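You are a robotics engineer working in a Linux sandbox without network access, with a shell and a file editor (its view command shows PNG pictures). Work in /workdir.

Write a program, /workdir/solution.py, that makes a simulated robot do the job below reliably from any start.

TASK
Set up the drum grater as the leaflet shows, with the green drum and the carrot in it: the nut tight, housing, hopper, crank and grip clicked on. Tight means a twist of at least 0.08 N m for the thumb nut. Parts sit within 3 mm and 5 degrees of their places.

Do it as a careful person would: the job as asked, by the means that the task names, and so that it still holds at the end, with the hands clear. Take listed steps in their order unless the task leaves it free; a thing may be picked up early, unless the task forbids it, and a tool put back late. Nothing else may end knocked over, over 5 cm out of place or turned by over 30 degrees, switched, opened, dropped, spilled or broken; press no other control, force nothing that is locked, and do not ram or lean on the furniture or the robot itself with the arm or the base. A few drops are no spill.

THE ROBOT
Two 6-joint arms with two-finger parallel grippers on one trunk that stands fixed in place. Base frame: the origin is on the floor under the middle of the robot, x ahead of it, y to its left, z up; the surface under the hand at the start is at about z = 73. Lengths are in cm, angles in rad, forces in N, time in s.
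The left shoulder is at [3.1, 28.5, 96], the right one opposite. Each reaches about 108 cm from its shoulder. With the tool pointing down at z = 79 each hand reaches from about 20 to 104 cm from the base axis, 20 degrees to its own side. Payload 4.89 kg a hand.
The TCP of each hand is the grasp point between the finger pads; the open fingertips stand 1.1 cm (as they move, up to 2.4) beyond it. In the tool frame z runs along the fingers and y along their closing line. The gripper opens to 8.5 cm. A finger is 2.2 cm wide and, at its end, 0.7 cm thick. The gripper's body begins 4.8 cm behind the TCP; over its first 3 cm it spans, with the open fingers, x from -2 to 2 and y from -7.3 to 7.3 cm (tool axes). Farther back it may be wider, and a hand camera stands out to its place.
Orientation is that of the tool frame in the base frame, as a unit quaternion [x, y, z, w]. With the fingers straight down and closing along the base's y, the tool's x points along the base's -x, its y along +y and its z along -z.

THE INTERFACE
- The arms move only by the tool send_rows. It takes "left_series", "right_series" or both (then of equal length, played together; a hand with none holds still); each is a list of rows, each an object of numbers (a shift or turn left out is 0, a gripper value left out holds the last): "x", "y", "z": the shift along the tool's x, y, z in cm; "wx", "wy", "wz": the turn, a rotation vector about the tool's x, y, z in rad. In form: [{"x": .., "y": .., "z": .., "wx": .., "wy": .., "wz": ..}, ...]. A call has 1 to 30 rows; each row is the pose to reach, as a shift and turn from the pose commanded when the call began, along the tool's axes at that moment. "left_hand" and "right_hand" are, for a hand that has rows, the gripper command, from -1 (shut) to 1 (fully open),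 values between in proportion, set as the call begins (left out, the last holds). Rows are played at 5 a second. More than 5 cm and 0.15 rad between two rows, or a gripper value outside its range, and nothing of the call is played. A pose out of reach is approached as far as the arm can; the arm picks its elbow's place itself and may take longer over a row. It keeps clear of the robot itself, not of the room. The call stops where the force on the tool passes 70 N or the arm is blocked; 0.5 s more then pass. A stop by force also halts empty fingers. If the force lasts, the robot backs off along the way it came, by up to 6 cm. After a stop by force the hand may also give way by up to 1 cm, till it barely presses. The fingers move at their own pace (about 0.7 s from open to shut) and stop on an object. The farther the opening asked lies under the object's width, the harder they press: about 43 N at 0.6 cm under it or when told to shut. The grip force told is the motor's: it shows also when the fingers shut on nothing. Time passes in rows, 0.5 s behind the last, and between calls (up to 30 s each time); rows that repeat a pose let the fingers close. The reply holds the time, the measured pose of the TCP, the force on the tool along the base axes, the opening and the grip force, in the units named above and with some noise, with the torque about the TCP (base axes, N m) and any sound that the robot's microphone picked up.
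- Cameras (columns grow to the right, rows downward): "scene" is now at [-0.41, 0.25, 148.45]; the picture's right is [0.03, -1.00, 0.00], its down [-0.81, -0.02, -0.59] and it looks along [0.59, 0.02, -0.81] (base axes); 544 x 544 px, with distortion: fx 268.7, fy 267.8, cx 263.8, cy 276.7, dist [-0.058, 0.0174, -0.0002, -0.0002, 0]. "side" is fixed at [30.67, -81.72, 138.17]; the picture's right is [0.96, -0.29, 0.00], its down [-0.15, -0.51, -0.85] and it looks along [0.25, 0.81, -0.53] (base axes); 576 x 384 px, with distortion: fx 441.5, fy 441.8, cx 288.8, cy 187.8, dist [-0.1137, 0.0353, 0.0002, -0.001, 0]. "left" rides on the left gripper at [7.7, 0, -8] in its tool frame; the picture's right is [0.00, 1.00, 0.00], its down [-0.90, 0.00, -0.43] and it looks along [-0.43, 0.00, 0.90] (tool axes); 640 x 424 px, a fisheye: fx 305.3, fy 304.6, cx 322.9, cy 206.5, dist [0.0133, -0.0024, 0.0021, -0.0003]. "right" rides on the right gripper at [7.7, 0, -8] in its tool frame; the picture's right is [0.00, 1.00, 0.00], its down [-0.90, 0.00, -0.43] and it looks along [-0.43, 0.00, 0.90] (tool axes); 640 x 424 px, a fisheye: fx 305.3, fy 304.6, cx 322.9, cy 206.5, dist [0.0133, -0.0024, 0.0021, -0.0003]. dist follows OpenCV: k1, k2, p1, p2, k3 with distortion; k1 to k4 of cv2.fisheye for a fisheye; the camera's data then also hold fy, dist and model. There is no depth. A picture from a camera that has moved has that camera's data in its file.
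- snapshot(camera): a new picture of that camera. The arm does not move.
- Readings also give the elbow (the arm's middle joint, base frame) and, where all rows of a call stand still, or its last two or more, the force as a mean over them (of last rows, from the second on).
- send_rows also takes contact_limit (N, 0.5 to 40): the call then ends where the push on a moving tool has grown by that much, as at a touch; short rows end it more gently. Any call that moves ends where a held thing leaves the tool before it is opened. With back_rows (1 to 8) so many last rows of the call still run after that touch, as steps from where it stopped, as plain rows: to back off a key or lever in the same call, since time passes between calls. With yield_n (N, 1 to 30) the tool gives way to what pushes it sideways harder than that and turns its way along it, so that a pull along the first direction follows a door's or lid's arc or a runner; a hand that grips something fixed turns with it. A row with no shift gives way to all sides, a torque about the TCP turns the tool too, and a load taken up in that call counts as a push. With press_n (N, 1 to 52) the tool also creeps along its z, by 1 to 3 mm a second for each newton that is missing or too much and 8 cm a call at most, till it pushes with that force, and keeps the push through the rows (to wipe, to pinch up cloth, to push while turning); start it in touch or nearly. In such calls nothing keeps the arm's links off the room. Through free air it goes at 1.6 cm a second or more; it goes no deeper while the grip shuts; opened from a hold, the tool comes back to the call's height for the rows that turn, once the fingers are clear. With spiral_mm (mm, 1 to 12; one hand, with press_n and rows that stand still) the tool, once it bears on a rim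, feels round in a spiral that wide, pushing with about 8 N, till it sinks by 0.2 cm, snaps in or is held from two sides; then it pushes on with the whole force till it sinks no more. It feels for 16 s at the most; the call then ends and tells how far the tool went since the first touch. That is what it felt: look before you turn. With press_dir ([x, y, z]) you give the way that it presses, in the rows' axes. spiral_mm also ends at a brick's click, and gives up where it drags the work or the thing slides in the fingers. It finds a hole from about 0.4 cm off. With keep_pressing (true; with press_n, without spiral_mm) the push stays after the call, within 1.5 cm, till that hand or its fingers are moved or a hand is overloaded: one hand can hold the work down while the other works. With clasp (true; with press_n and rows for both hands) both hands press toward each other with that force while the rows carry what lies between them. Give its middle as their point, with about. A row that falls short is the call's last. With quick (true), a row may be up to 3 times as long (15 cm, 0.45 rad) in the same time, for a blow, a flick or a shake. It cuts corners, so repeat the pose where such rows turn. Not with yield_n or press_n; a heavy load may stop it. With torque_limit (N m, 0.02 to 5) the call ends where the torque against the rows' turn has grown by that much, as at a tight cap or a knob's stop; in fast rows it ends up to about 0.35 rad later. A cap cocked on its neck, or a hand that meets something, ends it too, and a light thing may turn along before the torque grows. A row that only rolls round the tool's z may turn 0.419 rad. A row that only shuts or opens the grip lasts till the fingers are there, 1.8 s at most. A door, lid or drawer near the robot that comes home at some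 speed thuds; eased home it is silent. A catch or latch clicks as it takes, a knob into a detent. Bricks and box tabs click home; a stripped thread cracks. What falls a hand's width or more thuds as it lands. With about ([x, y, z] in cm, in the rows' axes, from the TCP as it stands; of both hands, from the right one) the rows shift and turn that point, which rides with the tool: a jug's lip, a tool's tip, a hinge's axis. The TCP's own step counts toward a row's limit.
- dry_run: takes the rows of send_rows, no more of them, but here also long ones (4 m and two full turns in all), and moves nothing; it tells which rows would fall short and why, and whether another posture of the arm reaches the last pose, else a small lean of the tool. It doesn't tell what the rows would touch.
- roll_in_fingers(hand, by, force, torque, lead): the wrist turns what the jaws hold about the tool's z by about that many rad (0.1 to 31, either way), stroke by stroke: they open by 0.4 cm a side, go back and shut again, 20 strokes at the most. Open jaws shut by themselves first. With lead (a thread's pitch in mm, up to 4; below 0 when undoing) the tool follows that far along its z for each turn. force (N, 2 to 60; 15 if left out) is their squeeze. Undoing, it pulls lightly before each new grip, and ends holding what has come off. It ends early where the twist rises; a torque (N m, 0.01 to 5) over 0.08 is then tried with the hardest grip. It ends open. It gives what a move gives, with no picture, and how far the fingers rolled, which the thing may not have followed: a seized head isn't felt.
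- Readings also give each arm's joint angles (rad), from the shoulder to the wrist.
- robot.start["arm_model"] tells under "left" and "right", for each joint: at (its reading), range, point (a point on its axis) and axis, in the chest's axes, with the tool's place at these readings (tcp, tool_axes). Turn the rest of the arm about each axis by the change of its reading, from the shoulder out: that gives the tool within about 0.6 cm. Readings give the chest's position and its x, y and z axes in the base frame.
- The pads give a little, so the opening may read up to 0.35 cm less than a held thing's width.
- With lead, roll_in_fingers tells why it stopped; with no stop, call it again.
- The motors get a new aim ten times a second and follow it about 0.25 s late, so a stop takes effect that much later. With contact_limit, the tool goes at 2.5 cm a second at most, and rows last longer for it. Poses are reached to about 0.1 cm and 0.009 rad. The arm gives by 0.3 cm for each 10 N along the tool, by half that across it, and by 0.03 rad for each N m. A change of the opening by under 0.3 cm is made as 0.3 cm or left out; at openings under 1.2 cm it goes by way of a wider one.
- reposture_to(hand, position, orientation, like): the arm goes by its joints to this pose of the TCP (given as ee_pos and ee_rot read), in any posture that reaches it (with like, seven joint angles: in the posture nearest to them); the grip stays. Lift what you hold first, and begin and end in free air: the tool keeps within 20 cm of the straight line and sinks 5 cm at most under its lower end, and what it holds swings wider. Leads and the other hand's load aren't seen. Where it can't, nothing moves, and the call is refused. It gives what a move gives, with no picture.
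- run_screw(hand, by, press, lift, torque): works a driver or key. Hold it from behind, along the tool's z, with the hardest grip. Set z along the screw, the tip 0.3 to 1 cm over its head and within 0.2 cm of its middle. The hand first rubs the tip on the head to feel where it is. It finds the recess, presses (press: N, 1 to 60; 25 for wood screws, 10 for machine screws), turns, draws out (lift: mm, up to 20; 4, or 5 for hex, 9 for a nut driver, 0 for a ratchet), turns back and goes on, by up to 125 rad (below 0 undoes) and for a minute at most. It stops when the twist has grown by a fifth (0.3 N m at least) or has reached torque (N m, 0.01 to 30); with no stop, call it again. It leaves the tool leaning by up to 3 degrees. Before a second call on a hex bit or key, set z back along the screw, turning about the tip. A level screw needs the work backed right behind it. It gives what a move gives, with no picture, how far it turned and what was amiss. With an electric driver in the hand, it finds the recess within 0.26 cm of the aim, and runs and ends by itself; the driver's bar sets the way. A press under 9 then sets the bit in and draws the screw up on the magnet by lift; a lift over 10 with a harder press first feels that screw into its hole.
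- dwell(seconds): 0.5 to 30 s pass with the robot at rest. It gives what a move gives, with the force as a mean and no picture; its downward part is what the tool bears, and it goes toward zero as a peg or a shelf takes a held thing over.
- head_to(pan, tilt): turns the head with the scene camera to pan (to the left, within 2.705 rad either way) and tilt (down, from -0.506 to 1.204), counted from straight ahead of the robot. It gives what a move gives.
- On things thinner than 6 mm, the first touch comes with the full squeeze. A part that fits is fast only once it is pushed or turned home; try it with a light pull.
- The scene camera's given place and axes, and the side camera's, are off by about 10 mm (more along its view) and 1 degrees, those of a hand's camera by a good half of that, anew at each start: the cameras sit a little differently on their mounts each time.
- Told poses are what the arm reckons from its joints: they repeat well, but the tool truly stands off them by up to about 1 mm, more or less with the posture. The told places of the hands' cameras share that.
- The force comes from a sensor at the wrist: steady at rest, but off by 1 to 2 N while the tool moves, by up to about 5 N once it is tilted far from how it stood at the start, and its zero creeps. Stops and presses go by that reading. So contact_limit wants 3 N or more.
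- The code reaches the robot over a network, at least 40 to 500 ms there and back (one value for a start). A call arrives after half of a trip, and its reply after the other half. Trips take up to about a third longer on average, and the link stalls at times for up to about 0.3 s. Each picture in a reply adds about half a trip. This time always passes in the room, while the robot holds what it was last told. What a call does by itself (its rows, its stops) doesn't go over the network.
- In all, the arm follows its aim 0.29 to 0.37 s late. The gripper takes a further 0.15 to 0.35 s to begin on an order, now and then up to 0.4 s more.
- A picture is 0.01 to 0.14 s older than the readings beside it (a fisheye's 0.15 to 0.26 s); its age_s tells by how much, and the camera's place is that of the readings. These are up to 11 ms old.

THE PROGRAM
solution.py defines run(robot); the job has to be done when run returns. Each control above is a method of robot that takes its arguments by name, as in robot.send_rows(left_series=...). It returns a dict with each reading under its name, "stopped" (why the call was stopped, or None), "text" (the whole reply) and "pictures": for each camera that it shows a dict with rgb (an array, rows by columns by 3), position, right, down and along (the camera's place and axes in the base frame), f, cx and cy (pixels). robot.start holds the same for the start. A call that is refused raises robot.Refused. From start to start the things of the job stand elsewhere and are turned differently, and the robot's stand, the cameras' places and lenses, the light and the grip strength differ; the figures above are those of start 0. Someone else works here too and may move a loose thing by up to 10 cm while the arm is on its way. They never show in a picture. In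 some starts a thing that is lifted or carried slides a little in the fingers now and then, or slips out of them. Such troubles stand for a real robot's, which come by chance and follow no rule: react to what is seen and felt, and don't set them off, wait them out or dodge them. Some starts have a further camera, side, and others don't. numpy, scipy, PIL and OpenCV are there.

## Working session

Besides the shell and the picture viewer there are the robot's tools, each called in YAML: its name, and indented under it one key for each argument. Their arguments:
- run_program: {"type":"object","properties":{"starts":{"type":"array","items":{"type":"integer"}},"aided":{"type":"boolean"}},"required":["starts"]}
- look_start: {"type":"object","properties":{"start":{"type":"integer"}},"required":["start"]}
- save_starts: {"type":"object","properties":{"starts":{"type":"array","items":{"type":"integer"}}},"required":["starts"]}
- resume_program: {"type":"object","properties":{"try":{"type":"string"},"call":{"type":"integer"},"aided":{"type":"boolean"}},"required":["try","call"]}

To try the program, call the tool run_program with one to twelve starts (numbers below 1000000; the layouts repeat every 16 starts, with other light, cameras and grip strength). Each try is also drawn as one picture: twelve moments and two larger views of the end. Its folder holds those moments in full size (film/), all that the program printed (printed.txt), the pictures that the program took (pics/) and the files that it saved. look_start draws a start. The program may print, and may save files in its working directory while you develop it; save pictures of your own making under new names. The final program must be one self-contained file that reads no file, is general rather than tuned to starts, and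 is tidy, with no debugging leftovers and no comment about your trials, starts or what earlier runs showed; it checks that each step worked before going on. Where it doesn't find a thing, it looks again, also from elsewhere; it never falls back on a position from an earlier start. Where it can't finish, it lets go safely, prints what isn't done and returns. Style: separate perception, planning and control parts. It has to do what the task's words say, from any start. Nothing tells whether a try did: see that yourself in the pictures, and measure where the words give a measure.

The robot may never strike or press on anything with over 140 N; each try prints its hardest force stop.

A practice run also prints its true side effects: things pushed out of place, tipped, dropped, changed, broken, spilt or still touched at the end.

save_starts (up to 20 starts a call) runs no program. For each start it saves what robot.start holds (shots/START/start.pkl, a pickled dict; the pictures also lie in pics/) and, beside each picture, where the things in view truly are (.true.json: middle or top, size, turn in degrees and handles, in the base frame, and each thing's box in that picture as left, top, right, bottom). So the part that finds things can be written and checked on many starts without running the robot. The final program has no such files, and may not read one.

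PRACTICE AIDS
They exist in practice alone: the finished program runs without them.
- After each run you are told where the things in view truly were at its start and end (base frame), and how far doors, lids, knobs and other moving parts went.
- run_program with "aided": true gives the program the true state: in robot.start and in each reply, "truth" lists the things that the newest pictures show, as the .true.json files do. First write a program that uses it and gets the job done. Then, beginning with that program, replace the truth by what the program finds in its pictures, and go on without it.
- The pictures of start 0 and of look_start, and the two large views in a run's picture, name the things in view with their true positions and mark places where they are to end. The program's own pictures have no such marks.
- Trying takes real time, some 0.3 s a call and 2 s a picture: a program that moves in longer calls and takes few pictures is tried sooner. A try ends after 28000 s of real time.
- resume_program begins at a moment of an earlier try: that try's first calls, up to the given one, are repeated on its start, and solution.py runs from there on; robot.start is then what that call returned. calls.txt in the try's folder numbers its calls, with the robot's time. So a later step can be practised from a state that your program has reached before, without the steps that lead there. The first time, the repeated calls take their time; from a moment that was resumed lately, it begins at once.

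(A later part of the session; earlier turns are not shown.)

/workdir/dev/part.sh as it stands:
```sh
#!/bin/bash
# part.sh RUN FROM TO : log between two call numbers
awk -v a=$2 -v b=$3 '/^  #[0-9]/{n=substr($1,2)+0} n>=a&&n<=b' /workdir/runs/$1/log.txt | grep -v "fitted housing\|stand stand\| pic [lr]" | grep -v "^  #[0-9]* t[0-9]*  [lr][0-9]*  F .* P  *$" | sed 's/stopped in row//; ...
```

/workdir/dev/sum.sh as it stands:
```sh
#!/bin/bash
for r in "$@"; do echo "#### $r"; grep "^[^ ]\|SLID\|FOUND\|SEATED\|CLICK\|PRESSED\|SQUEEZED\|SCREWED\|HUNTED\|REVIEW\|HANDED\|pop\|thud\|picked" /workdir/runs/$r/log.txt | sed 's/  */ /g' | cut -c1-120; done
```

run_program:
  starts: [33,34,20,25]

```text
start 33: the program ran to its end; ended at 851 s after 410 calls; force stops 0; side effects: none; picture: runs/026_start33/film.png
truly, at the start (base frame, cm): catch bowl middle [38.6, 14.6, 76.2], turned -55.0 degrees; green grating drum middle [49.9, 29.6, 78.2], turned 107.0 degrees; white bush middle [53.0, -35.8, 75.0], turned 154.0 degrees; carrot piece middle [65.2, 38.8, 76.0], turned 52.0 degrees; wooden pusher middle [40.4, 4.3, 78.4], turned 62.0 degrees; grater housing middle [67.5, -8.3, 77.0], turned -145.0 degrees; grater crank middle [51.9, -28.1, 76.4], turned -90.0 degrees; thumb nut middle [71.8, 1.3, 73.9], turned -11.0 degrees; black crank grip middle [35.4, -18.8, 75.3], turned 102.0 degrees; grater hopper middle [52.2, -19.5, 76.0], turned 93.0 degrees; grater stand middle [56.4, 2.5, 78.6], turned -90.0 degrees; grey parts board middle [51.9, 3.0, 74.9], turned -90.0 degrees; stock pot lid middle [85.4, -50.0, 94.4], turned -78.0 degrees; yellow grating drum middle [40.4, 29.6, 78.2], turned 169.0 degrees; stock pot middle [85.4, -50.0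, 82.6], turned -78.0 degrees; grater leaflet middle [87.5, 24.6, 86.3], turned -92.0 degrees
truly, at the end (base frame, cm): catch bowl middle [56.4, 5.5, 77.8], turned -69.0 degrees; green grating drum middle [56.4, -2.7, 86.3], turned 179.0 degrees; white bush middle [56.4, -6.1, 86.3], turned -105.0 degrees; carrot piece middle [56.2, -1.5, 90.7], turned 3.0 degrees; wooden pusher middle [56.3, -1.5, 96.7], turned 90.0 degrees; grater housing middle [56.4, -1.8, 88.0], turned -90.0 degrees; grater crank middle [56.6, -8.4, 83.2], turned 0.0 degrees; thumb nut middle [56.4, -9.1, 86.3], turned 0.0 degrees; black crank grip middle [56.7, -9.5, 79.9], turned 0.0 degrees; grater hopper middle [56.4, -1.5, 95.3], turned 90.0 degrees; yellow grating drum middle [40.4, 29.6, 78.2], turned 173.0 degrees
real 1748 cpu 82

start 34: the program ran to its end; ended at 907 s after 450 calls; force stops 0; side effects: none; picture: runs/026_start34/film.png
truly, at the start (base frame, cm): catch bowl middle [77.8, 25.6, 76.2], turned 122.0 degrees; green grating drum middle [59.9, 29.6, 78.2], turned 104.0 degrees; white bush middle [48.0, 4.3, 75.0], turned -32.0 degrees; carrot piece middle [68.1, 36.9, 76.0], turned 63.0 degrees; wooden pusher middle [76.2, 38.2, 78.4], turned -36.0 degrees; grater housing middle [72.0, -21.2, 77.0], turned -107.0 degrees; grater crank middle [61.9, -28.1, 76.4], turned -90.0 degrees; thumb nut middle [81.6, -5.2, 73.9], turned -145.0 degrees; black crank grip middle [47.9, -10.4, 75.3], turned 170.0 degrees; grater hopper middle [54.3, -31.8, 76.0], turned 54.0 degrees; yellow grating drum middle [50.4, 29.6, 78.2], turned 167.0 degrees; grater stand middle [66.4, 2.5, 78.6], turned -90.0 degrees; grey parts board middle [61.9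, 3.0, 74.9], turned -90.0 degrees
truly, at the end (base frame, cm): catch bowl middle [66.3, 5.5, 77.8], turned 119.0 degrees; green grating drum middle [66.3, -2.7, 86.3], turned 179.0 degrees; white bush middle [66.3, -6.0, 86.3], turned -180.0 degrees; carrot piece middle [66.4, -1.7, 90.7], turned 40.0 degrees; wooden pusher middle [66.3, -1.6, 96.7], turned -90.0 degrees; grater housing middle [66.4, -1.8, 87.9], turned -90.0 degrees; grater crank middle [66.4, -8.3, 83.2], turned 2.0 degrees; thumb nut middle [66.3, -9.1, 86.3], turned 180.0 degrees; black crank grip middle [66.4, -9.5, 79.9], turned 180.0 degrees; grater hopper middle [66.4, -1.5, 95.3], turned 90.0 degrees; yellow grating drum middle [50.4, 29.6, 78.2], turned 171.0 degrees
real 1896 cpu 87

start 20: the program ran to its end; ended at 943 s after 441 calls; force stops 0; side effects: none; picture: runs/026_start20/film.png
truly, at the start (base frame, cm): catch bowl middle [44.3, 12.9, 76.2], turned 137.0 degrees; green grating drum middle [54.9, 29.6, 78.2], turned 104.0 degrees; white bush middle [64.0, 19.6, 75.0], turned -120.0 degrees; carrot piece middle [72.0, 4.1, 76.0], turned 32.0 degrees; wooden pusher middle [65.6, 25.3, 78.4], turned 126.0 degrees; grater housing middle [48.6, -2.3, 77.0], turned -118.0 degrees; grater crank middle [56.9, -28.1, 76.4], turned -90.0 degrees; thumb nut middle [49.3, -17.5, 75.1], turned 139.0 degrees; black crank grip middle [41.6, -4.2, 75.3], turned -85.0 degrees; grater hopper middle [62.1, -37.5, 76.0], turned -8.0 degrees; yellow grating drum middle [45.4, 29.6, 78.2], turned 165.0 degrees; grater stand middle [61.4, 2.5, 78.6], turned -90.0 degrees; grey parts board middle [56.9, 3.0, 74.9], turned -90.0 degrees; grater leaflet middle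 [89.2, 18.5, 86.3], turned -83.0 degrees
truly, at the end (base frame, cm): catch bowl middle [61.3, 5.4, 77.8], turned 126.0 degrees; green grating drum middle [61.3, -2.7, 86.3], turned 173.0 degrees; white bush middle [61.3, -6.1, 86.3], turned -180.0 degrees; carrot piece middle [61.3, -1.6, 90.7], turned 7.0 degrees; wooden pusher middle [61.2, -1.6, 96.7], turned 89.0 degrees; grater housing middle [61.3, -1.8, 87.9], turned -90.0 degrees; grater crank middle [61.3, -8.3, 83.2], turned 11.0 degrees; thumb nut middle [61.3, -9.1, 86.3], turned 0.0 degrees; black crank grip middle [61.3, -9.5, 79.9], turned -179.0 degrees; grater hopper middle [61.3, -1.5, 95.3], turned 0.0 degrees; yellow grating drum middle [45.4, 29.6, 78.2], turned 172.0 degrees
real 2042 cpu 89

start 25: the program ran to its end; ended at 934 s after 405 calls; force stops 0; side effects: none; picture: runs/026_start25/film.png
truly, at the start (base frame, cm): catch bowl middle [75.5, 28.8, 76.2], turned 49.0 degrees; green grating drum middle [64.9, 19.6, 78.2], turned 106.0 degrees; white bush middle [83.1, -18.4, 75.0], turned -99.0 degrees; carrot piece middle [86.4, 9.4, 74.8], turned 157.0 degrees; wooden pusher middle [73.0, 15.7, 78.4], turned 135.0 degrees; grater housing middle [77.3, -43.8, 77.0], turned -20.0 degrees; grater crank middle [66.9, -38.1, 76.4], turned -90.0 degrees; thumb nut middle [55.6, -4.3, 75.1], turned 134.0 degrees; black crank grip middle [63.2, -10.1, 75.3], turned -4.0 degrees; grater hopper middle [65.0, -29.2, 76.0], turned 15.0 degrees; yellow grating drum middle [55.4, 19.6, 78.2], turned 167.0 degrees; grater stand middle [71.4, -7.5, 78.6], turned -90.0 degrees; grey parts board middle [66.9, -7.0, 74.9], turned -90.0 degrees
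truly, at the end (base frame, cm): catch bowl middle [71.3, -4.6, 77.8], turned 31.0 degrees; green grating drum middle [71.3, -12.8, 86.3], turned 178.0 degrees; white bush middle [71.3, -16.1, 86.3], turned 180.0 degrees; carrot piece middle [71.4, -11.5, 90.7], turned 152.0 degrees; wooden pusher middle [71.5, -11.6, 96.7], turned 90.0 degrees; grater housing middle [71.4, -11.8, 88.0], turned -90.0 degrees; grater crank middle [71.4, -18.4, 83.2], turned 0.0 degrees; thumb nut middle [71.3, -19.1, 86.3], turned 0.0 degrees; black crank grip middle [71.4, -19.5, 79.9], turned -180.0 degrees; grater hopper middle [71.4, -11.6, 95.3], turned 0.0 degrees; yellow grating drum middle [55.4, 19.6, 78.2], turned 172.0 degrees
real 1849 cpu 78
```

```bash
cd /workdir; dev/sum.sh 026_start33 026_start34 026_start20 026_start25 | cut -c1-220 | grep -v '^ picked\|^ SEATED .* True\|^==' | head -220
```

```text
#### 026_start33
 CLICK housing True grip force 0.000 39.500
 CLICK crank True grip force 39.600 39.800
 SCREWED True short -0.131
 SQUEEZED True
 CLICK hopper True grip force 0.200 39.300
The grater is set up.
#### 026_start34
 HANDED OVER by right True
 CLICK housing True grip force 44.400 0.100
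 CLICK crank True grip force 44.400 44.900
 SCREWED True short -0.058
grip: the grip was moved
grip: the grip was moved
 HUNTED grip [ 12.408 -19.035 0.991] [0.997 0.044 0.065]
 SQUEEZED True
 CLICK hopper True grip force 0.000 44.500
The grater is set up.
#### 026_start20
 SLID housing im14 q 0.70 moved [0.31 0.6 2.2 ] [ 28.2 -15.2 -0.3] at [ 0.83 -11.04 9.92]
housing: the housing has slid in the fingers
 FOUND housing im15 q 0.61 moved [-4.16 1.68 14.42] [-36.6 -0.3 23.8] at [-3.91 -9. 23.46]
 HANDED OVER by left True
 CLICK housing True grip force 0.000 35.400
 SLID crank im58 q 0.55 moved [ 0.81 0.03 -0.12] [ 0.6 1.1 -0.6] at [ 9.83 0.09 12.04]
crank: the crank has slid in the fingers
 FOUND crank im59 q 0.62 moved [-13.09 -13.81 12.01] [ 4. -51.8 -0.9] at [ -5.19 -13.86 21.8 ]
 CLICK crank True grip force 34.200 35.900
 SCREWED True short -0.055
 SQUEEZED True
 CLICK hopper True grip force 0.000 36.000
The grater is set up.
#### 026_start25
 HANDED OVER by right True
 CLICK housing True grip force 30.600 0.000
 CLICK crank True grip force 31.000 30.900
 SCREWED True short -0.129
 SQUEEZED True
 CLICK hopper True grip force 0.100 30.800
The grater is set up.
```

```bash
cd /workdir; for r in 33 34 20 25; do echo "### $r"; awk '/^== nut/{f=1} /^== grip/{f=0} f' runs/026_start$r/log.txt | grep -A14 'picked nut' | grep '#' | grep ' l4' | cut -c1-120;  awk '/^== nut/{f=1} /^== grip/{f=0} f' runs/026_start$r/log.txt | grep -A12 'advanced nut' | cut -c1-170; done
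```

```text
### 33
  #227 t466  l4  F [ 0.4 -0.3  0.4] M [0.01 0.05 0.01] gap 5.620 P [-5.89  0.05 12.86]   
  #228 t468  l4  F [-1.5  1.8  0.7] M [-0.01  0.1   0.03] gap 5.620 P [-5.86  0.01 12.87]   
  #229 t469  l4  F [-2.8  0.1  1.1] M [-0.01  0.04 -0.01] gap 5.620 P [-5.86  0.01 12.87]   
 advanced nut short 0.749
  #237 t483  r1  F [ 4.4 -1.6 11.2] M [ 0.07 -1.35 -0.08] gap 2.770 P    
  #238 t490  r29 press_n=9.49 press_dir=[-0. -0.  1.] F [9.7 1.  9.1] M [ 0.06 -1.4  -0.15] gap 2.770 P [ 9.58 -0.09 12.22] LF [-3.8 -0.7  0.7] [-0.   -0.02 -0.15] LP [-5
  #239 t491  r4  F [ 3.7 -0.6  9.8] M [ 0.05 -1.35 -0.12] gap 2.770 P [ 9.6  -0.07 12.22] LF [ 0.9 -0.4  0.2] [ 0.    0.06 -0.06] LP [-5.95  0.01 12.85]  
  #240 t493  r4  F [ 1.7 -0.3 10. ] M [ 0.05 -1.37 -0.09] gap 2.770 P [ 9.62 -0.06 12.21] LF [ 2.4 -0.   0.1] [-0.03  0.07 -0.07] LP [-5.93  0.02 12.85]  
  #241 t494  r4  F [-0.8 -0.1 10.4] M [ 0.05 -1.37 -0.09] gap 2.770 P [ 9.62 -0.07 12.22] LF [4.8 0.1 0.1] [-0.03  0.09 -0.07] LP [-5.93  0.01 12.85]  
  #242 t496  r4  F [ 3.9 -0.2  9.9] M [ 0.05 -1.38 -0.07] gap 2.770 P [ 9.62 -0.07 12.21] LF [0.  0.1 0.3] [-0.01  0.06 -0.07] LP [-5.93  0.01 12.85]  
  #243 t497  r4  F [4.6 0.  9.9] M [ 0.05 -1.36 -0.04] gap 2.770 P [ 9.62 -0.07 12.21] LF [-0.  -0.1  0.1] [ 0.02  0.05 -0.05] LP [-5.92  0.01 12.85]  
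  #244 t499  r1 right_hand=0.04 F [ 4.3 -0.8 10. ] M [ 0.05 -1.35 -0.13] gap 4.480 P [ 9.55 -0.08 12.21] LF [-0.4  0.6  0.5] [-0.06  0.1   0.01] LP [-5.93  0.02 12.85]  
  #245 t503  r14 quick=True F [ 4.4 -0.6  9.4] M [ 0.06 -1.26 -0.09] gap 4.480 P [ 9.53  0.01 12.24] LF [0.1 0.2 0.2] [-0.02  0.1   0.02] LP [-5.93  0.01 12.85]  
  #246 t505  r3 right_hand=-1.0 F [ 4.3 -0.9  9.7] M [ 0.07 -1.31 -0.14] gap 2.770 P [ 9.54  0.01 12.24] LF [0.1 0.2 0.3] [-0.02  0.13  0.01] LP [-5.93  0.01 12.85]  
  #247 t508  r14 quick=True torque_limit=0.3 F [ 3.7 -1.  10.5] M [ 0.08 -1.36 -0.1 ] gap 2.770 P [ 9.43  0.01 12.26] LF [0.8 1.2 0.2] [0.   0.15 0.08] LP [-5.92  0.03 12
  #248 t510  r1 right_hand=0.04 F [ 4.4 -0.9 10. ] M [ 0.06 -1.36 -0.14] gap 4.450 P [ 9.45 -0.09 12.23] LF [ 0.4 -0.1  0.2] [0.   0.1  0.02] LP [-5.92  0.01 12.85]  
### 34
  #230 t447  l4  F [-3.3  0.  -0.5] M [-0.11 -0.06 -0.04] gap 5.640 P [-5.7  -0.03 12.99]   
 advanced nut short 0.795
  #238 t462  r8  F [-2.6  3.8  5.8] M [-0.37 -0.82  0.58] gap 2.790 P    
  #239 t468  r29 press_n=2.92 press_dir=[ 0.03 -0.01  1.  ] F [3.9 4.  3.7] M [ 0.11 -0.86  0.61] gap 2.790 P [ 9.5   0.07 12.11] LF [-3.9 -0.2  0. ] [-0.01 -0.05 -0.11] 
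  #240 t470  r4  F [-1.7  5.1  5. ] M [ 0.09 -0.87  0.52] gap 2.790 P [ 9.51 -0.02 12.09] LF [-0.4 -1.1 -0.1] [-0.03 -0.01 -0.19] LP [-5.81 -0.07 12.94]  
  #241 t471  r4  F [-5.1  3.8  4.9] M [ 0.1  -0.81  0.52] gap 2.790 P [ 9.51 -0.01 12.08] LF [ 2.5 -0.4 -0.6] [-0.03 -0.04 -0.1 ] LP [-5.81 -0.08 12.93]  
  #242 t472  r4  F [-5.1  3.8  4.9] M [ 0.12 -0.81  0.53] gap 2.790 P [ 9.51 -0.01 12.08] LF [ 2.7 -0.5 -0.3] [-0.02 -0.01 -0.1 ] LP [-5.81 -0.08 12.93]  
  #243 t474  r4  F [-6.4  3.9  4.8] M [ 0.12 -0.81  0.55] gap 2.790 P [ 9.53 -0.   12.07] LF [ 4.2 -0.2 -0.1] [-0.04 -0.02 -0.07] LP [-5.79 -0.1  12.92]  
  #244 t475  r4  F [-5.6  3.8  5. ] M [ 0.11 -0.8   0.56] gap 2.790 P [ 9.5  -0.   12.07] LF [ 3.   0.1 -0.6] [-0.03 -0.06 -0.06] LP [-5.81 -0.1  12.91]  
  #245 t477  r4  F [-2.1  4.   3.8] M [ 0.11 -0.82  0.54] gap 2.790 P [ 9.5   0.02 12.12] LF [-0.  -0.1  0.6] [-0.03 -0.15 -0.08] LP [-5.81 -0.09 12.93]  
  #246 t478  r1 right_hand=0.04 F [-2.5  3.5  5.7] M [ 0.1  -0.76  0.53] gap 4.490 P [ 9.51  0.02 12.12] LF [ 0.2  0.3 -1.2] [-0.02  0.05  0.02] LP [-5.79 -0.09 12.88]  
  #247 t482  r15 quick=True F [-2.1  3.5  5.5] M [ 0.09 -0.73  0.54] gap 4.490 P [ 9.42 -0.12 12.28] LF [ 0.4  0.9 -1.2] [-0.09  0.09  0.01] LP [-5.79 -0.09 12.88]  
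  #248 t484  r3 right_hand=-1.0 F [-3.2  5.8  6. ] M [ 0.08 -0.74  0.39] gap 2.790 P [ 9.45 -0.1  12.28] LF [ 0.4  0.6 -0.8] [-0.07  0.06 -0.13] LP [-5.78 -0.08 12.89]  
  #249 t488  r15 quick=True torque_limit=0.3 F [-4.   7.5  9.8] M [ 0.11 -0.6   0.36] gap 2.790 P [ 9.35 -0.   12.15] LF [ 1.5  0.9 -0.6] [-0.11  0.11 -0.17] LP [-5.76 -0
### 20
  #262 t533  l4  F [-2.8 -0.5  0.9] M [0.06 0.07 0.  ] gap 5.670 P [-5.74 -0.05 12.99]   
 advanced nut short 0.785
  #270 t548  r2  F [ 3.9 -6.1 -0.1] M [-0.08 -0.17 -0.83] gap 2.750 P    
  #271 t554  r29 press_n=9.4 press_dir=[ 0.02 -0.01  1.  ] F [ 9.4 -1.3  1.7] M [-0.1  -0.19 -0.81] gap 2.750 P [ 9.41 -0.06 12.11] LF [-2.7 -0.5  0.5] [ 0.04  0.09 -0.25
  #272 t556  r4  F [ 4.4 -2.4  1. ] M [-0.13 -0.17 -0.86] gap 2.750 P [ 9.41 -0.05 12.11] LF [-0.3 -0.9  1. ] [ 0.07  0.04 -0.19] LP [-5.79 -0.03 12.94]  
  #273 t558  r4  F [ 1.5 -4.4  1.5] M [-0.13 -0.2  -0.78] gap 2.750 P [ 9.41 -0.04 12.1 ] LF [ 4.3 -1.   0.2] [ 0.06  0.1  -0.17] LP [-5.8  -0.04 12.92]  
  #274 t559  r4  F [-1.2 -4.   2.6] M [-0.11 -0.19 -0.75] gap 2.750 P [ 9.45 -0.04 12.1 ] LF [ 5.3 -0.6 -0.3] [ 0.07  0.21 -0.16] LP [-5.77 -0.04 12.92]  
  #275 t561  r4  F [ 3.4 -4.8  0.7] M [-0.13 -0.26 -0.76] gap 2.750 P [ 9.41 -0.03 12.1 ] LF [ 2.7 -1.3  0.9] [ 0.11  0.   -0.15] LP [-5.8  -0.04 12.91]  
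  #276 t563  r4  F [ 4.3 -5.3  1.1] M [-0.12 -0.24 -0.73] gap 2.750 P [ 9.41 -0.01 12.08] LF [ 0.2 -0.5  0.4] [ 0.11  0.06 -0.06] LP [-5.8  -0.04 12.9 ]  
  #277 t564  r1 right_hand=0.04 F [ 4.  -5.7  1.4] M [-0.11 -0.13 -0.86] gap 4.430 P [ 9.42 -0.01 12.17] LF [ 0.8 -0.4 -0.4] [0.08 0.1  0.03] LP [-5.81 -0.04 12.87]  
  #278 t568  r15 quick=True F [ 3.9 -5.5  1.9] M [-0.12 -0.21 -0.8 ] gap 4.430 P [ 9.36 -0.17 12.07] LF [ 0.6  0.2 -0.1] [0.05 0.09 0.07] LP [-5.8  -0.08 12.9 ]  
  #279 t570  r3 right_hand=-1.0 F [ 4.1 -4.4  1.8] M [-0.13 -0.21 -0.89] gap 2.750 P [ 9.39 -0.13 12.05] LF [0.1 0.2 0.1] [0.03 0.06 0.01] LP [-5.81 -0.08 12.9 ]  
  #280 t574  r15 quick=True torque_limit=0.3 F [ 4.4 -0.8 -1.2] M [-0.09 -0.35 -0.9 ] gap 2.750 P [ 9.31 -0.05 12.09] LF [0.2 0.7 0.3] [-0.01 -0.03 -0.06] LP [-5.8  -0.07
  #281 t576  r1 right_hand=0.04 F [ 3.7 -5.3  1.8] M [-0.11 -0.19 -0.79] gap 4.410 P [ 9.31 -0.04 12.09] LF [ 0.2  0.6 -0.5] [-0.03  0.09  0.05] LP [-5.81 -0.08 12.89]  
### 25
  #225 t511  l4  F [-3.1 -0.1  3. ] M [ 0.09 -0.18 -0.04] gap 5.640 P [-5.86 -0.01 12.82]   
  #226 t512  l4  F [-3.5  2.6  1.5] M [ 0.12 -0.1  -0.03] gap 5.640 P [-5.86 -0.03 12.83]   
 advanced nut short 0.702
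  #234 t527  r3  F [ 2.7 -1.7 -1. ] M [ 0.04 -0.14 -0.18] gap 2.750 P    
  #235 t534  r29 press_n=6.1 press_dir=[0.   0.01 1.  ] F [5.2 2.7 4.7] M [ 0.03 -0.17 -0.18] gap 2.750 P [ 9.61 -0.01 12.08] LF [-5.7  1.1  0.9] [ 0.01  0.13 -0.16] LP [
  #236 t536  r4  F [0.7 0.3 2.1] M [ 0.02 -0.24 -0.23] gap 2.750 P [ 9.62 -0.03 12.1 ] LF [-3.8  0.7  1.1] [-0.04  0.14 -0.15] LP [-5.94 -0.02 12.83]  
  #237 t538  r4  F [-4.1 -0.   1.8] M [ 0.02 -0.18 -0.23] gap 2.750 P [ 9.66 -0.04 12.12] LF [2.4 0.5 0.1] [ 0.01  0.04 -0.11] LP [-5.91 -0.05 12.84]  
  #238 t539  r4  F [-5.2 -0.2  1.5] M [ 0.02 -0.19 -0.22] gap 2.750 P [ 9.65 -0.04 12.12] LF [2.5 0.4 0.2] [-0.    0.07 -0.1 ] LP [-5.92 -0.05 12.84]  
  #239 t541  r4  F [-2.3 -0.9  1.5] M [ 0.03 -0.2  -0.25] gap 2.750 P [ 9.65 -0.03 12.12] LF [-0.1  0.   0.3] [ 0.02  0.01 -0.08] LP [-5.92 -0.05 12.84]  
  #240 t543  r4  F [-2.3 -0.7  1.5] M [ 0.02 -0.22 -0.22] gap 2.750 P [ 9.65 -0.03 12.12] LF [-0.1  0.3  0.1] [-0.01  0.05 -0.07] LP [-5.92 -0.05 12.84]  
  #241 t544  r1 right_hand=0.04 F [-2.5 -1.2  1.3] M [ 0.01 -0.17 -0.2 ] gap 4.480 P [ 9.65 -0.03 12.12] LF [-0.2  0.1 -0.2] [0.03 0.03 0.02] LP [-5.92 -0.05 12.83]  
  #242 t548  r14 quick=True F [-2.1 -1.6  1. ] M [ 0.03 -0.12 -0.24] gap 4.480 P [ 9.61 -0.1  12.15] LF [-0.8  0.4  0.7] [ 0.04 -0.01  0.01] LP [-5.92 -0.04 12.83]  
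  #243 t550  r3 right_hand=-1.0 F [-1.6 -0.8  0.9] M [ 0.03 -0.13 -0.28] gap 2.750 P [ 9.64 -0.08 12.15] LF [-1.  -0.3  0.4] [ 0.03 -0.03 -0.08] LP [-5.93 -0.05 12.83]  
  #244 t554  r14 quick=True torque_limit=0.3 F [-1.9  3.   4.4] M [ 0.03 -0.05 -0.17] gap 2.750 P [ 9.54 -0.05 12.05] LF [-0.3  0.2  1. ] [ 0.05  0.05 -0.17] LP [-5.92 -0
  #245 t556  r1 right_hand=0.04 F [-2.  -1.4  1. ] M [ 0.03 -0.14 -0.22] gap 4.450 P [ 9.54 -0.04 12.04] LF [-0.2  0.3  0.3] [-0.    0.04  0.01] LP [-5.92 -0.04 12.83]  
```

```bash
cd /workdir; cat src/12_parts.py; head -c 900 shots/0/pics/*scene.true.json; grep -h "SEATED carrot\|seated carrot" runs/0{20,21,22,23,24,25,26}*/log.txt
```

```text
RED, GREEN, YELLOW, ORANGE, BLACK, WOOD, PALE, CUT, ANY = range(9)


def block(a, b, bottom, top, colour, at=None):
    return Solid([(0, 0, bottom), (a, b, bottom), (a, b, top), (0, 0, top)], colour, at)


def sleeve(inner, outer, bottom, top, colour, at=None):
    return Solid([(*inner, bottom), (*outer, bottom), (*outer, top), (*inner, top), (*inner, bottom)], colour, at)


def drum_shape(colour):
    return Shape([
        sleeve((2.41,), (2.88,), 0, 1.2, colour),
        Solid([(0, 8.1), (2.5, 8.1), (2.5, 1.2), (2.59, 1.2), (2.59, 8.18), (0, 8.18)], ANY),
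        Solid([(0, 8.18), (2.56, 8.18), (2.53, 8.7), (2.38, 8.8), (0.73, 8.8), (0.73, 10.6), (0, 10.6)], colour),
        block(0.5, 0.5, 10.6, 11.66, colour),
        Solid([(0, 11.66), (0.37, 11.66), (0.37, 12.68), (0.25, 12.8), (0, 12.8)], ANY, sides=16)], 0.25, 4)


def stand_shape():
    arc = np.linspace(0, np.pi / 2, 4)
    plate = ([(0, 0, 0.23)] + [(8.48 + 0.47 * np.sin(a), 4.99 + 0.47 * np.sin(a), 0.7 - 0.47 * np.cos(a)) for a in arc]
             + [(8.48 + 0.47 * np.cos(a), 4.99 + 0.47 * np.cos(a), 1.15 + 0.47 * np.sin(a)) for a in arc] + [(0, 0, 1.62)])
    return Shape([
        Solid(plate, RED, shift(-4.48, 0, 0)),
        sleeve((3.3,), (3.65,), 1.62, 1.95, RED, shift(-7.48, 0, 0)),
        block(1.39, 1.29, 1.62, 6.97, RED),
        Solid([(0, 0, 6.97), (1.2, 0.79, 6.97), (1.2, 0.79, 8.58), (1.02, 0.61, 8.9), (0, 0, 8.9)], ANY)], 0.4)


ROUND = 24   # a turned part looks the same after any turn; this many of them are tried
SHAPES = {
    'stand': stand_shape(),
    'bowl': Shape([Solid([(0, 0), (3.09, 0), (3.67, 1.9), (4.5, 4.0), (4.22, 4.0), (2.79, 0.42), (0, 0.42)],
                         PALE, sides=48)], 0.4, ROUND),
    'housing': Shape([
        Solid([(2.7, -4.0), (3.02, -4.0), (3.02, 4.47), (1.24, 4.47), (1.24, 3.65), (2.7, 3.65), (2.7, -4.0)],
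              RED, pose(axes(X, Y))),
        sleeve((1.7, 1.7), (1.98, 1.98), 2.15, 8.24, RED),
        sleeve((1.4, 0.98), (1.83, 1.4), -5.22, -2.7, RED, shift(0.48, 0, 0))], 0.3),
    'drum': drum_shape(GREEN),
    'spare drum': drum_shape(YELLOW),
    'bush': Shape([Solid([(0.79, 0), (1.15, 0), (1.15, 0.82), (1.59, 0.82), (1.59, 1.59), (0.79, 1.59), (0.79, 0)],
                         PALE)], 0.2, ROUND),
    'crank': Shape([
        sleeve((0.55, 0.55), (0.98, 0.98), 0, 1.19, PALE),
        block(3.1, 0.49, 0, 0.7, PALE, shift(4.08, 0, 0)),
        Solid([(0, 0.7), (0.37, 0.7), (0.37, 2.58), (0.25, 2.78), (0, 2.78)], PALE, shift(6.4, 0, 0), 16)], 0.2),
    'nut': Shape([Solid([(0, 1.2), (0.4, 1.2), (0.4, 0), (1.36, 0), (1.42, 0.22), (1.42, 0.93), (1.3, 1.56),
                         (0, 1.75)], RED)], 0.2, ROUND),
    'grip': Shape([Solid([(0, 2.2), (0.45, 2.2), (0.54, 0), (0.83, 0), (1.03, 0.3), (1.02, 1.8), (1.1, 2.88),
                          (0.69, 3.52), (0, 3.52)], BLACK)], 0.2, ROUND),
    'hopper': Shape([Solid([(2.14, 2.14, 0), (2.34, 2.34, 0), (2.34, 2.34, 1.3), (2.9, 2.9, 3.57), (2.64, 2.64, 3.57),
                            (1.74, 1.74, 1.2), (2.14, 2.14, 1.2), (2.14, 2.14, 0)], PALE)], 0.3, 4),
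    'carrot': Shape([Solid([(0, 0), (1.37, 0), (1.42, 0.28), (1.42, 3.3), (1.37, 3.58), (0, 3.58)],
                           [CUT, ORANGE, ORANGE, ORANGE, CUT])], 0.25, ROUND),
    'pusher': Shape([
        block(1.59, 1.59, 0, 6.1, WOOD),
        Solid([(0, 6.1), (0.8, 6.1), (0.8, 6.4), (1.25, 6.8), (1.31, 7.2), (1.32, 7.7), (1.18, 8.1), (0.76, 8.36),
               (0, 8.43)], WOOD, sides=24)], 0.3, 4),
    'drum rack': Shape([block(3.0, 0.45, 0, 2.5, WOOD, shift(0, y, 0)) for y in (2.7, 6.8)]),
    'crank rack': Shape([block(4.2, 0.4, 0, 0.8, WOOD, shift(3.1, 0, 0))]),
    'pot': Shape([Solid([(0, 0), (12.3, 0), (12.3, 14), (15.6, 14), (15.6, 18), (12.3, 20), (3, 24.5), (0, 24.5)], ANY)], 1.5),
    'leaflet': Shape([block(21, 14.85, -0.1, 0.1, ANY, shift(0, 0, 0.6) @ turn(X * 60 * DEG) @ shift(0, 14.85, 0))], 1.0),
}

HOUSING_ON_STAND = shift(-0.48, 0, 12.2)
SHAPES['stand with housing'] = Shape(SHAPES['stand'].solids + [s.moved(HOUSING_ON_STAND) for s in SHAPES['housing'].solids], 0.35)

# The directions in a part that can point upward while it lies at rest, the usual ones first.
RESTS = {
    'stand': [Z],
    'bowl': [Z, -Z],
    'housing': [unit([0, 1, -0.123]), unit([0, -1, -0.123]), X, -X, Z, -Z],
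    'drum': [X, unit([1, 1, 0]), Z], 'spare drum': [X, Z],
    'bush': [Z, -Z, X],
    'crank': [Z, unit([-0.08, 1, 0]), unit([-0.08, -1, 0]), unit([0.27, 0, -1])],
    'nut': [Z, -Z, X],
    'grip': [unit([1, 0, 0.03]), Z, -Z],
    'hopper': [Z, -Z, unit([1, 0, 0.155])],
    'carrot': [Z, X, -Z],
    'pusher': [Z, X],
}
RESTING_ON = {'drum': 1.1, 'spare drum': 1.1, 'crank': 0.8}   # how far their racks hold them off the board

BOARD_MIDDLE, BOARD_HALF, BOARD_THICK = np.array([-5.0, -4.5]), np.array([43.0, 18.0]), 1.2   # in the stand's frame
PLATE_MIDDLE, PLATE_HALF, PLATE_TOP = np.array([-4.48, 0]), np.array([8.95, 5.46]), 1.62
WIDEST = 8.5


def fingertip(gap):
    """How far the fingertips stand beyond the TCP at this opening."""
    return float(np.sqrt(5.715 ** 2 - (gap / 2 - 0.49) ** 2) - 3.27)


@functools.lru_cache(maxsize=None)
def gripper_boxes(gap):
    """The gripper at an opening, as boxes (pose, half sizes) in the tool frame; the pads come first."""
    half, tip = gap / 2, fingertip(gap)

    def box(x, y, z):
        return shift(np.mean([x, y, z], axis=1)), np.ptp([x, y, z], axis=1) / 2

    def link(width, thick, a, b):
        a, b = np.array([0, *a]), np.array([0, *b])
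        return pose(axes(b - a, X), (a + b) / 2), np.array([width, thick, np.linalg.norm(b - a) / 2 + 0.6 * thick])

    knee = (5.4 + 0.31 * half, -5.8 - 0.56 * half)
    finger = [box((-1.1, 1.1), (half, half + 0.75), (tip - 3.8, tip)),
              box((-0.95, 0.95), (half + 0.7, half + 1.35), (tip - 3.8, tip - 0.5)),
              link(1.95, 0.65, (1.27, -7.5), (half + 0.8, tip - 4.3)),
              link(1.4, 0.85, knee, (half + 2.3, tip - 4.5))]
    mirror = turn(Z * np.pi)
    return [b for T, size in finger for b in ((T, size), (mirror @ T, size))] + [
        box((-1.5, 1.5), (-2.3, 2.3), (-7.5, -4.7)),
        box((-1.9, 1.9), (-7.3, 7.3), (-9.7, -7.2)),
        box((-3.4, 3.4), (-3.4, 3.4), (-14, -9.7)),
        box((-5.7, -3), (-1.7, 1.7), (-11.6, -7.9)),
        box((3.5, 7), (-1, 1), (-12.4, -10)),
        box((6.3, 9.9), (-1.9, 1.9), (-11.4, -8))]


@functools.lru_cache(maxsize=None)
def gripper_shape(gap):
    return Shape([block(a, b, -c, c, ANY, T) for T, (a, b, c) in gripper_boxes(gap)], 3.0)


BOX_CORNERS = np.array(list(itertools.product((-1, 1), repeat=3)), float)
{"time_s": 0.0, "things": [{"name": "catch bowl", "centre": [50.6, 2.4, 76.2], "size": [9.0, 8.7, 4.0], "yaw": -76.0, "tilt": 0, "foot_top_z": [74.2, 78.2], "box": [245, 265, 273, 291]}, {"name": "green grating drum", "centre": [59.9, 29.6, 78.2], "size": [5.8, 5.7, 12.8], "yaw": 115.0, "tilt": 90, "foot_top_z": [75.3, 81.1], "box": [160, 244, 200, 260]}, {"name": "white bush", "centre": [43.0, 13.4, 74.3], "size": [3.2, 3.0, 1.6], "yaw": -90.0, "tilt": 57, "foot_top_z": [72.6, 76.0], "box": [218, 297, 229, 307]}, {"name": "carrot piece", "centre": [78.4, 16.6, 76.0], "size": [2.9, 2.9, 3.6], "yaw": 140.0, "tilt": 0, "foot_top_z": [74.2, 77.8], "box": [222, 216, 230, 228]}, {"name": "wooden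 pusher", "centre": [85.4, 26.5, 74.6], "size": [3.2, 3.2, 8.4], "yaw": -107.0, "tilt": 90, "foot_top_z": [73.0, 76.2], "box": [196, 206, 211, 222]}, {"name": "grater housing", "centre": [74.1, -22.9,  seated carrot im134 q 0.56 moved [ 0.08  0.24 -0.18] [-1.4  0.1  0. ] at [-0.32  0.15 14.62]
 SEATED carrot True [-0.2   0.23  1.35]
 seated carrot im112 q 0.85 moved [ 0.01 -0.23 -0.34] [ 1.   0.1 -0. ] at [-0.45 -0.21 14.6 ]
 SEATED carrot True [-0.35  0.19  0.86]
 seated carrot im112 q 0.53 moved [ 0.04  0.26 -0.17] [-1.   0.1 -0. ] at [-0.39  0.18 14.72]
 SEATED carrot True [-0.2   0.2   1.04]
 seated carrot im115 q 0.72 moved [-0.02  0.26 -0.28] [-0.9 -0.   0. ] at [-0.38  0.3  14.56]
 SEATED carrot True [-0.28  0.25  0.89]
 seated carrot im173 q 0.81 moved [-0.09  0.19 -0.26] [-1.1 -0.8  0. ] at [ 0.01  1.11 14.72]
 SEATED carrot True [-0.24  0.22  1.32]
 seated carrot im106 q 0.64 moved [ 0.12  0.25 -0.18] [-0.4 -0.2  0. ] at [-0.18  0.25 14.65]
 SEATED carrot True [-0.21  0.28  0.44]
 seated carrot im112 q 0.79 moved [-0.09 -0.19 -0.09] [ 2.6  0.1 -0. ] at [-0.56 -0.13 14.84]
 SEATED carrot True [-0.12  0.16  2.54]
 seated carrot im103 q 0.72 moved [ 0.05  0.25 -0.24] [-2.1  0.1 -0. ] at [-0.4   0.14 14.66]
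 SEATED carrot True [-0.27  0.15  2.13]
 seated carrot im114 q 0.67 moved [ 0.22  0.26 -0.21] [-0.7  0.2 -0. ] at [-0.22  0.2  14.67]
 SEATED carrot True [-0.22  0.3   0.62]
 seated carrot im118 q 0.61 moved [-0.12 -0.27 -0.05] [ 1.  -0.4  0. ] at [-0.57 -0.23 14.81]
 SEATED carrot True [-0.11  0.26  1.  ]
 seated carrot im106 q 0.83 moved [ 0.06 -0.17 -0.27] [0.8 0.4 0. ] at [-0.45 -0.17 14.57]
 SEATED carrot True [-0.31  0.2   0.71]
 seated carrot im108 q 0.66 moved [ 0.01 -0.22 -0.18] [ 0.2  0.2 -0. ] at [-0.43 -0.23 14.65]
 SEATED carrot True [-0.22  0.23  0.26]
 seated carrot im112 q 0.57 moved [ 0.06 -0.31 -0.13] [ 0.3 -0.2  0. ] at [-0.4  -0.37 14.69]
 SEATED carrot True [-0.16  0.25  0.31]
 seated carrot im104 q 0.80 moved [-0.06 -0.2  -0.24] [ 0.8 -0.3  0. ] at [-0.5  -0.25 14.68]
 SEATED carrot True [-0.25  0.23  0.69]
 seated carrot im105 q 0.72 moved [-0.02 -0.23 -0.07] [ 0.6  0.1 -0. ] at [-0.51 -0.22 14.84]
 SEATED carrot True [-0.11  0.25  0.46]
 seated carrot im107 q 0.81 moved [ 0.12 -0.21 -0.24] [ 0.8  0.7 -0. ] at [-0.38 -0.27 14.6 ]
 SEATED carrot True [-0.29  0.23  0.95]
```

```bash
cd /workdir; cat src/44_grasp.py; dev/part.sh 026_start25 340 405 200 | tail -60
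```

```text
class Grasp:
    """A way to hold a part: the tool's pose in the part's frame, and the part's width between the pads."""

    def __init__(self, tool, width, tilt, cost):
        self.tool, self.width, self.tilt, self.cost = tool, width, tilt, cost

    def opening(self, slack):
        return min(WIDEST, self.width + slack)

    def resembles(self, grasp):
        return self.width == grasp.width and angle_between(self.tool[:3, 2], grasp.tool[:3, 2]) < 20 * DEG


def pinches(point, closing, approach, width, tilts, depths, cost=0.0, sides=(0.0,)):
    """Grasps at a point, tilted about the closing line, with the fingertips some depth past the point."""
    closing, grasps = unit(closing), []
    for tilt, depth, side, flip in itertools.product(tilts, depths, sides, (1, -1)):
        z = turn(closing * tilt * DEG)[:3, :3] @ unit(approach)
        x = np.cross(closing, z)
        tcp = np.array(point) - z * (fingertip(width) - depth) + x * side * np.sign(tilt)
        if tilt or not side:
            grasps.append(Grasp(pose(axes(z, x * flip), tcp), width, abs(tilt),
                                cost + 0.6 * (1 - depth / depths[0]) + 0.5 * abs(side)))
    return grasps


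@functools.lru_cache(maxsize=None)
def grasps_of(name):
    """The grasps of a part, up to turns that leave it the same, in which only the pads touch it."""
    every, half = range(-165, 181, 15), range(-90, 91, 15)
    wall = unit([0.36, 0, 0.93])
    grasps = {
        'bowl': lambda: (pinches([4.02, 0, 3.15], np.cross(Y, wall), -wall, 0.4, (0, 15, -15, 30, -30), (0.9,))
                         + pinches([0, 0, 0.9], Y, Z, 7.0, (0, 15, -15), (0.5,), 3.0)),
        'housing': lambda: ([g for c in (X, Y) for z in (6.4, 5.0) for g in
                             pinches([0, 0, z], c, -Z, 3.96, range(-135, 136, 15), (1.3, 0.7), 0.2 * (6.4 - z))]
                            + pinches([0.48, 0, -4.2], X, Z, 3.66, range(-120, 121, 15), (0.8,), 1.0)
                            + [g for c in (Y, Z) for x in (-3.3, 3.65) for g in
                               pinches([x, 0, 0], c, -X * np.sign(x), 6.04, range(-90, 91, 30), (1.0,), 1.0)]),
        'drum': lambda: [g for a in np.arange(-45, 45, 7.5) * DEG for c in [np.array([-np.sin(a), np.cos(a), 0])] for g in (
            pinches([0, 0, -0.2], c, np.cross(c, Z), 5.76, (0,), (1.3,))
            + pinches([0, 0, 0.45], c, Z, 5.76, (0, 30, -30, 60, -60), (0.45,), 0.8, (0, 0.6, -0.6))
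            + pinches([0, 0, 4.5], c, np.cross(c, Z), 5.18, (0, 30, -30), (1.0,), 1.0))],
        'bush': lambda: (pinches([0, 0, 1.3], Y, -Z, 3.18, every, (0.26,), 0, (0, 0.7, -0.7))
                         + pinches([0, 0, 1.2], Y, -Z, 3.18, every, (0.7,), 0.3)
                         + pinches([0, 0, 0.35], Y, Z, 2.3, (0, 15, -15), (0.3,), 0.5)
                         + pinches([0, 0, 0.8], Z, -X, 1.59, (0,), (0.9,), 1.0)),
        'crank': lambda: (pinches([0, 0, 0.65], Y, -Z, 1.96, every, (0.42, 0.2), 0, (0, 0.7, -0.7))
                          + pinches([3.4, 0, 0.35], Y, -Z, 0.98, every, (0.2,), 1.5)
                          + pinches([3.4, 0, 0.35], Z, -Y, 0.7, every, (0.4,), 1.5)),
        'nut': lambda: (pinches([0, 0, 0.7], Y, -Z, 2.84, every, (0.4, 0.2), 0, (0, 0.7, -0.7))
                        + pinches([0, 0, 0.87], Z, -X, 1.75, (0,), (0.9,), 1.0)),
        'grip': lambda: pinches([0, 0, 2.0], Y, -Z, 2.14, every, (0.7, 0.35)),
        'hopper': lambda: (pinches([0, 0, 3.4], Y, -Z, 5.8, every, (1.2, 0.7))
                           + pinches([0, 0, 0.6], Y, Z, 4.68, range(-60, 61, 15), (0.5,), 0.5)
                           + pinches([0, 2.58, 3.0], unit([0, 0.956, -0.293]), [0, -0.293, -0.956], 0.35, (0, 20, -20), (0.7,), 1.5)),
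        'carrot': lambda: (pinches([0, 0, 2.9], Y, -Z, 2.86, half, (0.6,))
                           + pinches([0, 0, 1.8], Y, -Z, 2.86, every, (0.9, 0.5), 0.5)),
        'pusher': lambda: (pinches([0, 0, 5.3], Y, -Z, 3.18, half, (0.9, 0.5))
                           + [g for c in (Y, X + Y) for g in pinches([0, 0, 7.5], c, -Z, 2.64, (0,), (0.8,), 0.3)]
                           + pinches([0, 0, 3.3], Y, -Z, 3.18, every, (0.9,), 0.5)),
    }[name]()
    skin = SHAPES[name].skin

    def only_pads(g):
        local = carry(inverse(g.tool), skin)
        return (box_distance(local, gripper_boxes(round(g.width, 1))[4:]).min() > 0.15
                and box_distance(local, gripper_boxes(round(g.opening(1.0), 1))).min() > 0.05)

    return [g for g in grasps if only_pads(g)]


def pushes_on(name):
    """Grasps that make a part click on without trusting to friction.

    The fingers' ends stand just short of its hub or across two corners of its rim; the grip is squeezed together with the crank."""
    return {
        'housing': lambda: pinches([0, 0, 8.24], X + Y, -Z, 3.3, (0,), (-0.4,)) + pinches([0, 0, 8.24], X - Y, -Z, 3.3, (0,), (-0.4,)),
        'hopper': lambda: pinches([0, 0, 3.57], X + Y, -Z, 5.9, (0,), (-0.4,)),
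        'crank': lambda: [g for tilt in (15, 30, 45, 60) for c in (Y, X + Y, X - Y, X) for g in
                          pinches([0, 0, 1.19], c, -Z, 1.25, (tilt, -tilt), (-0.5,), tilt / 60, (1.1,))],
        'grip': lambda: pinches([0, 0, 1.43], Z, -X, 4.3, (0,), (0.9,)),
    }[name]()


def twins(name):
    folds = SHAPES[name].folds
    return np.array([turn(Z * 2 * np.pi * k / folds) for k in range(folds)])
 #342 t795 r17 cl=5 F [0.6 0. 1.3] M [0.06 0.08 0.02] gap 5.760 P [-0.5 0.03 23.61] 15 (right): TOUCH 
 advanced hopper short 0.221
 slid in hopper True short 0.221
 #343 t797 r4 press_n=18.3 F [ 1.6 -3.1 18.1] M [-0.03 -0.01 0. ] gap 5.760 P [-0.5 0.03 23.58] 
 #344 t798 r4 press_n=22.8 F [ 2.5 -3.5 20.4] M [-0.23 -0.01 -0.01] gap 5.760 P [-0.48 0.03 23.48] {'heard': 'snap'}
 #345 t800 r4 press_n=1.8 F [ 0.5 -0.4 0.6] M [ 0.07 0.08 -0.02] gap 5.760 P [-0.47 0.02 23.49] 
 CLICK hopper True grip force 0.100 30.800
 #346 t802 r2 right_hand=0.74 F [-0.1 0. 0.6] M [ 0.01 -0.03 0.01] gap 7.390 P [-0.49 0.02 23.49] 
 seated hopper im93 q 0.85 moved [-0.01 -0. 0.11] [-0.1 0. 0. ] at [-0.47 -0.07 19.34]
 SEATED hopper True [0.05 0.01 0.08]
== carrot after call 351 real 1680 cpu 66
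 examine carrot im95 q 0.59 moved [-0.02 -0. 0.02] [-0.9 -0.4 0. ] at [-21.41 15.03 -1.17]
 #357 t833 l9 left_hand=0.19 F [-0.1 0.2 1.8] M [-0.07 0.05 -0.04] gap 5.110 P [-22.23 13.47 8.28] 
 confirm carrot im97 q 0.61 moved [-0. -0. -0.02] [-0. -0. 0.] at [-21.42 15.03 -1.19]
 #360 t837 l9 cl=8 F [-0.6 0. 2.2] M [-0.07 -0.02 -0.03] gap 5.110 P [-21.68 14.66 3.45] 
 #361 t840 l2 left_hand=-1.0 F [-0.3 0.4 2.5] M [-0.11 0.01 -0.04] gap 2.890 P [-21.68 14.66 3.48] 
 #362 t842 l9 cl=7 F [ 0. -0.3 0.7] M [ 0.01 0.02 -0.03] gap 2.890 P [-21.69 14.66 7.42] 
 held carrot im98 q 0.85 moved [0.01 0.01 0.02] [ 0. 0. -0.] at [-21.46 15.07 2.78]
 picked carrot left tilt 15 w 2.860 open 5.060
 held carrot im99 q 0.85 moved [-0.01 -0. -0.02] [ 0.1 -0. -0. ] at [-0.52 -0.1 28.04]
 #366 t849 l4 F [-0.2 -0.1 1.5] M [-0.04 0.04 -0.02] gap 2.890 P [-0.88 -0.3 29.55] 
 fit_slid 1 views unslid 0.50 slid 0.82 by [-0.07 -0.1 -0.13] [ 1. 0. -0.] gap 2.890
 held carrot im101 q 0.82 moved [ 0.1 -0.08 0.14] [-0.6 -0.4 -0. ] at [-0.4 -0.1 25.03]
 #370 t854 l3 cl=5 F [-0.3 0.7 1.9] M [-0.15 0.02 -0.05] gap 2.890 P [-0.8 -0.42 27.37] 
 #371 t860 l22 cl=5 F [-0.2 -0.2 1.7] M [-0.02 0.04 -0.02] gap 2.890 P [-0.75 -0.4 24.82] 
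 advanced carrot short -0.017
 slid in carrot True short -0.017
 #372 t862 l2 left_hand=-0.21 F [-0.4 0.5 2.1] M [-0.12 0.01 -0.05] gap 3.360 P [-0.75 -0.4 24.92] 
 seated carrot im104 q 0.80 moved [-0.06 -0.2 -0.24] [ 0.8 -0.3 0. ] at [-0.5 -0.25 14.68]
 SEATED carrot True [-0.25 0.23 0.69]
== pusher after call 379 real 1773 cpu 74
 examine pusher im106 q 0.73 moved [0.02 0.01 0.04] [-0. -0.2 -0. ] at [-27.69 1.62 0.13]
 #384 t891 r7 right_hand=0.27 F [ 0.4 -0.4 0.1] M [0.07 0.04 0.02] gap 5.400 P [-27.67 1.63 12.22] 
 confirm pusher im108 q 0.59 moved [-0. -0.01 0.01] [-0. 0. 0.] at [-27.69 1.62 0.14]
 #387 t896 r10 cl=8 F [ 0.4 -0.3 1.1] M [ 0.07 0.03 -0. ] gap 5.400 P [-27.72 1.63 7.24] 
 #388 t898 r2 right_hand=-1.0 F [ 0.4 -0.3 1.5] M [0.05 0.03 0.01] gap 3.190 P [-27.72 1.64 7.26] 
 #389 t901 r9 cl=7 F [ 0.3 -0.1 -0.4] M [ 0.03 0.04 -0. ] gap 3.190 P [-27.71 1.62 11.24] 
 held pusher im109 q 0.78 moved [ 0.03 -0.03 -0.01] [-0.3 0.4 -0. ] at [-27.69 1.55 4.11]
 picked pusher right tilt 0 w 3.180 open 5.380
 held pusher im110 q 0.76 moved [ 0.02 -0.01 -0.01] [-0. -0.3 -0. ] at [-0.46 -0.05 27.88]
 held pusher im112 q 0.61 moved [ 0.03 -0.02 -0.02] [-0. -0.1 -0. ] at [-0.47 -0.04 24.95]
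 #397 t912 r9 cl=5 F [ 0.3 -0.3 0.4] M [0.07 0.05 0.01] gap 3.190 P [-0.46 0.01 27.87] 
 #398 t918 r22 cl=5 F [ 0.8 -0.4 4.2] M [0.04 0.13 0.02] gap 3.190 P [-0.47 0.05 25.56] 
 advanced pusher short -0.095
 slid in pusher True short -0.095
 #399 t920 r2 right_hand=0.12 F [0.4 0.2 0.9] M [-0.01 0.05 0.02] gap 4.810 P [-0.47 0.05 25.57] 
 seated pusher im115 q 0.72 moved [ 0.06 0.05 -0.01] [-0.3 0.2 -0. ] at [-0.34 0.02 18.39]
 SEATED pusher True [-0.04 0.13 0.19]
The grater is set up.
== end after call 405 real 1847 cpu 76
```

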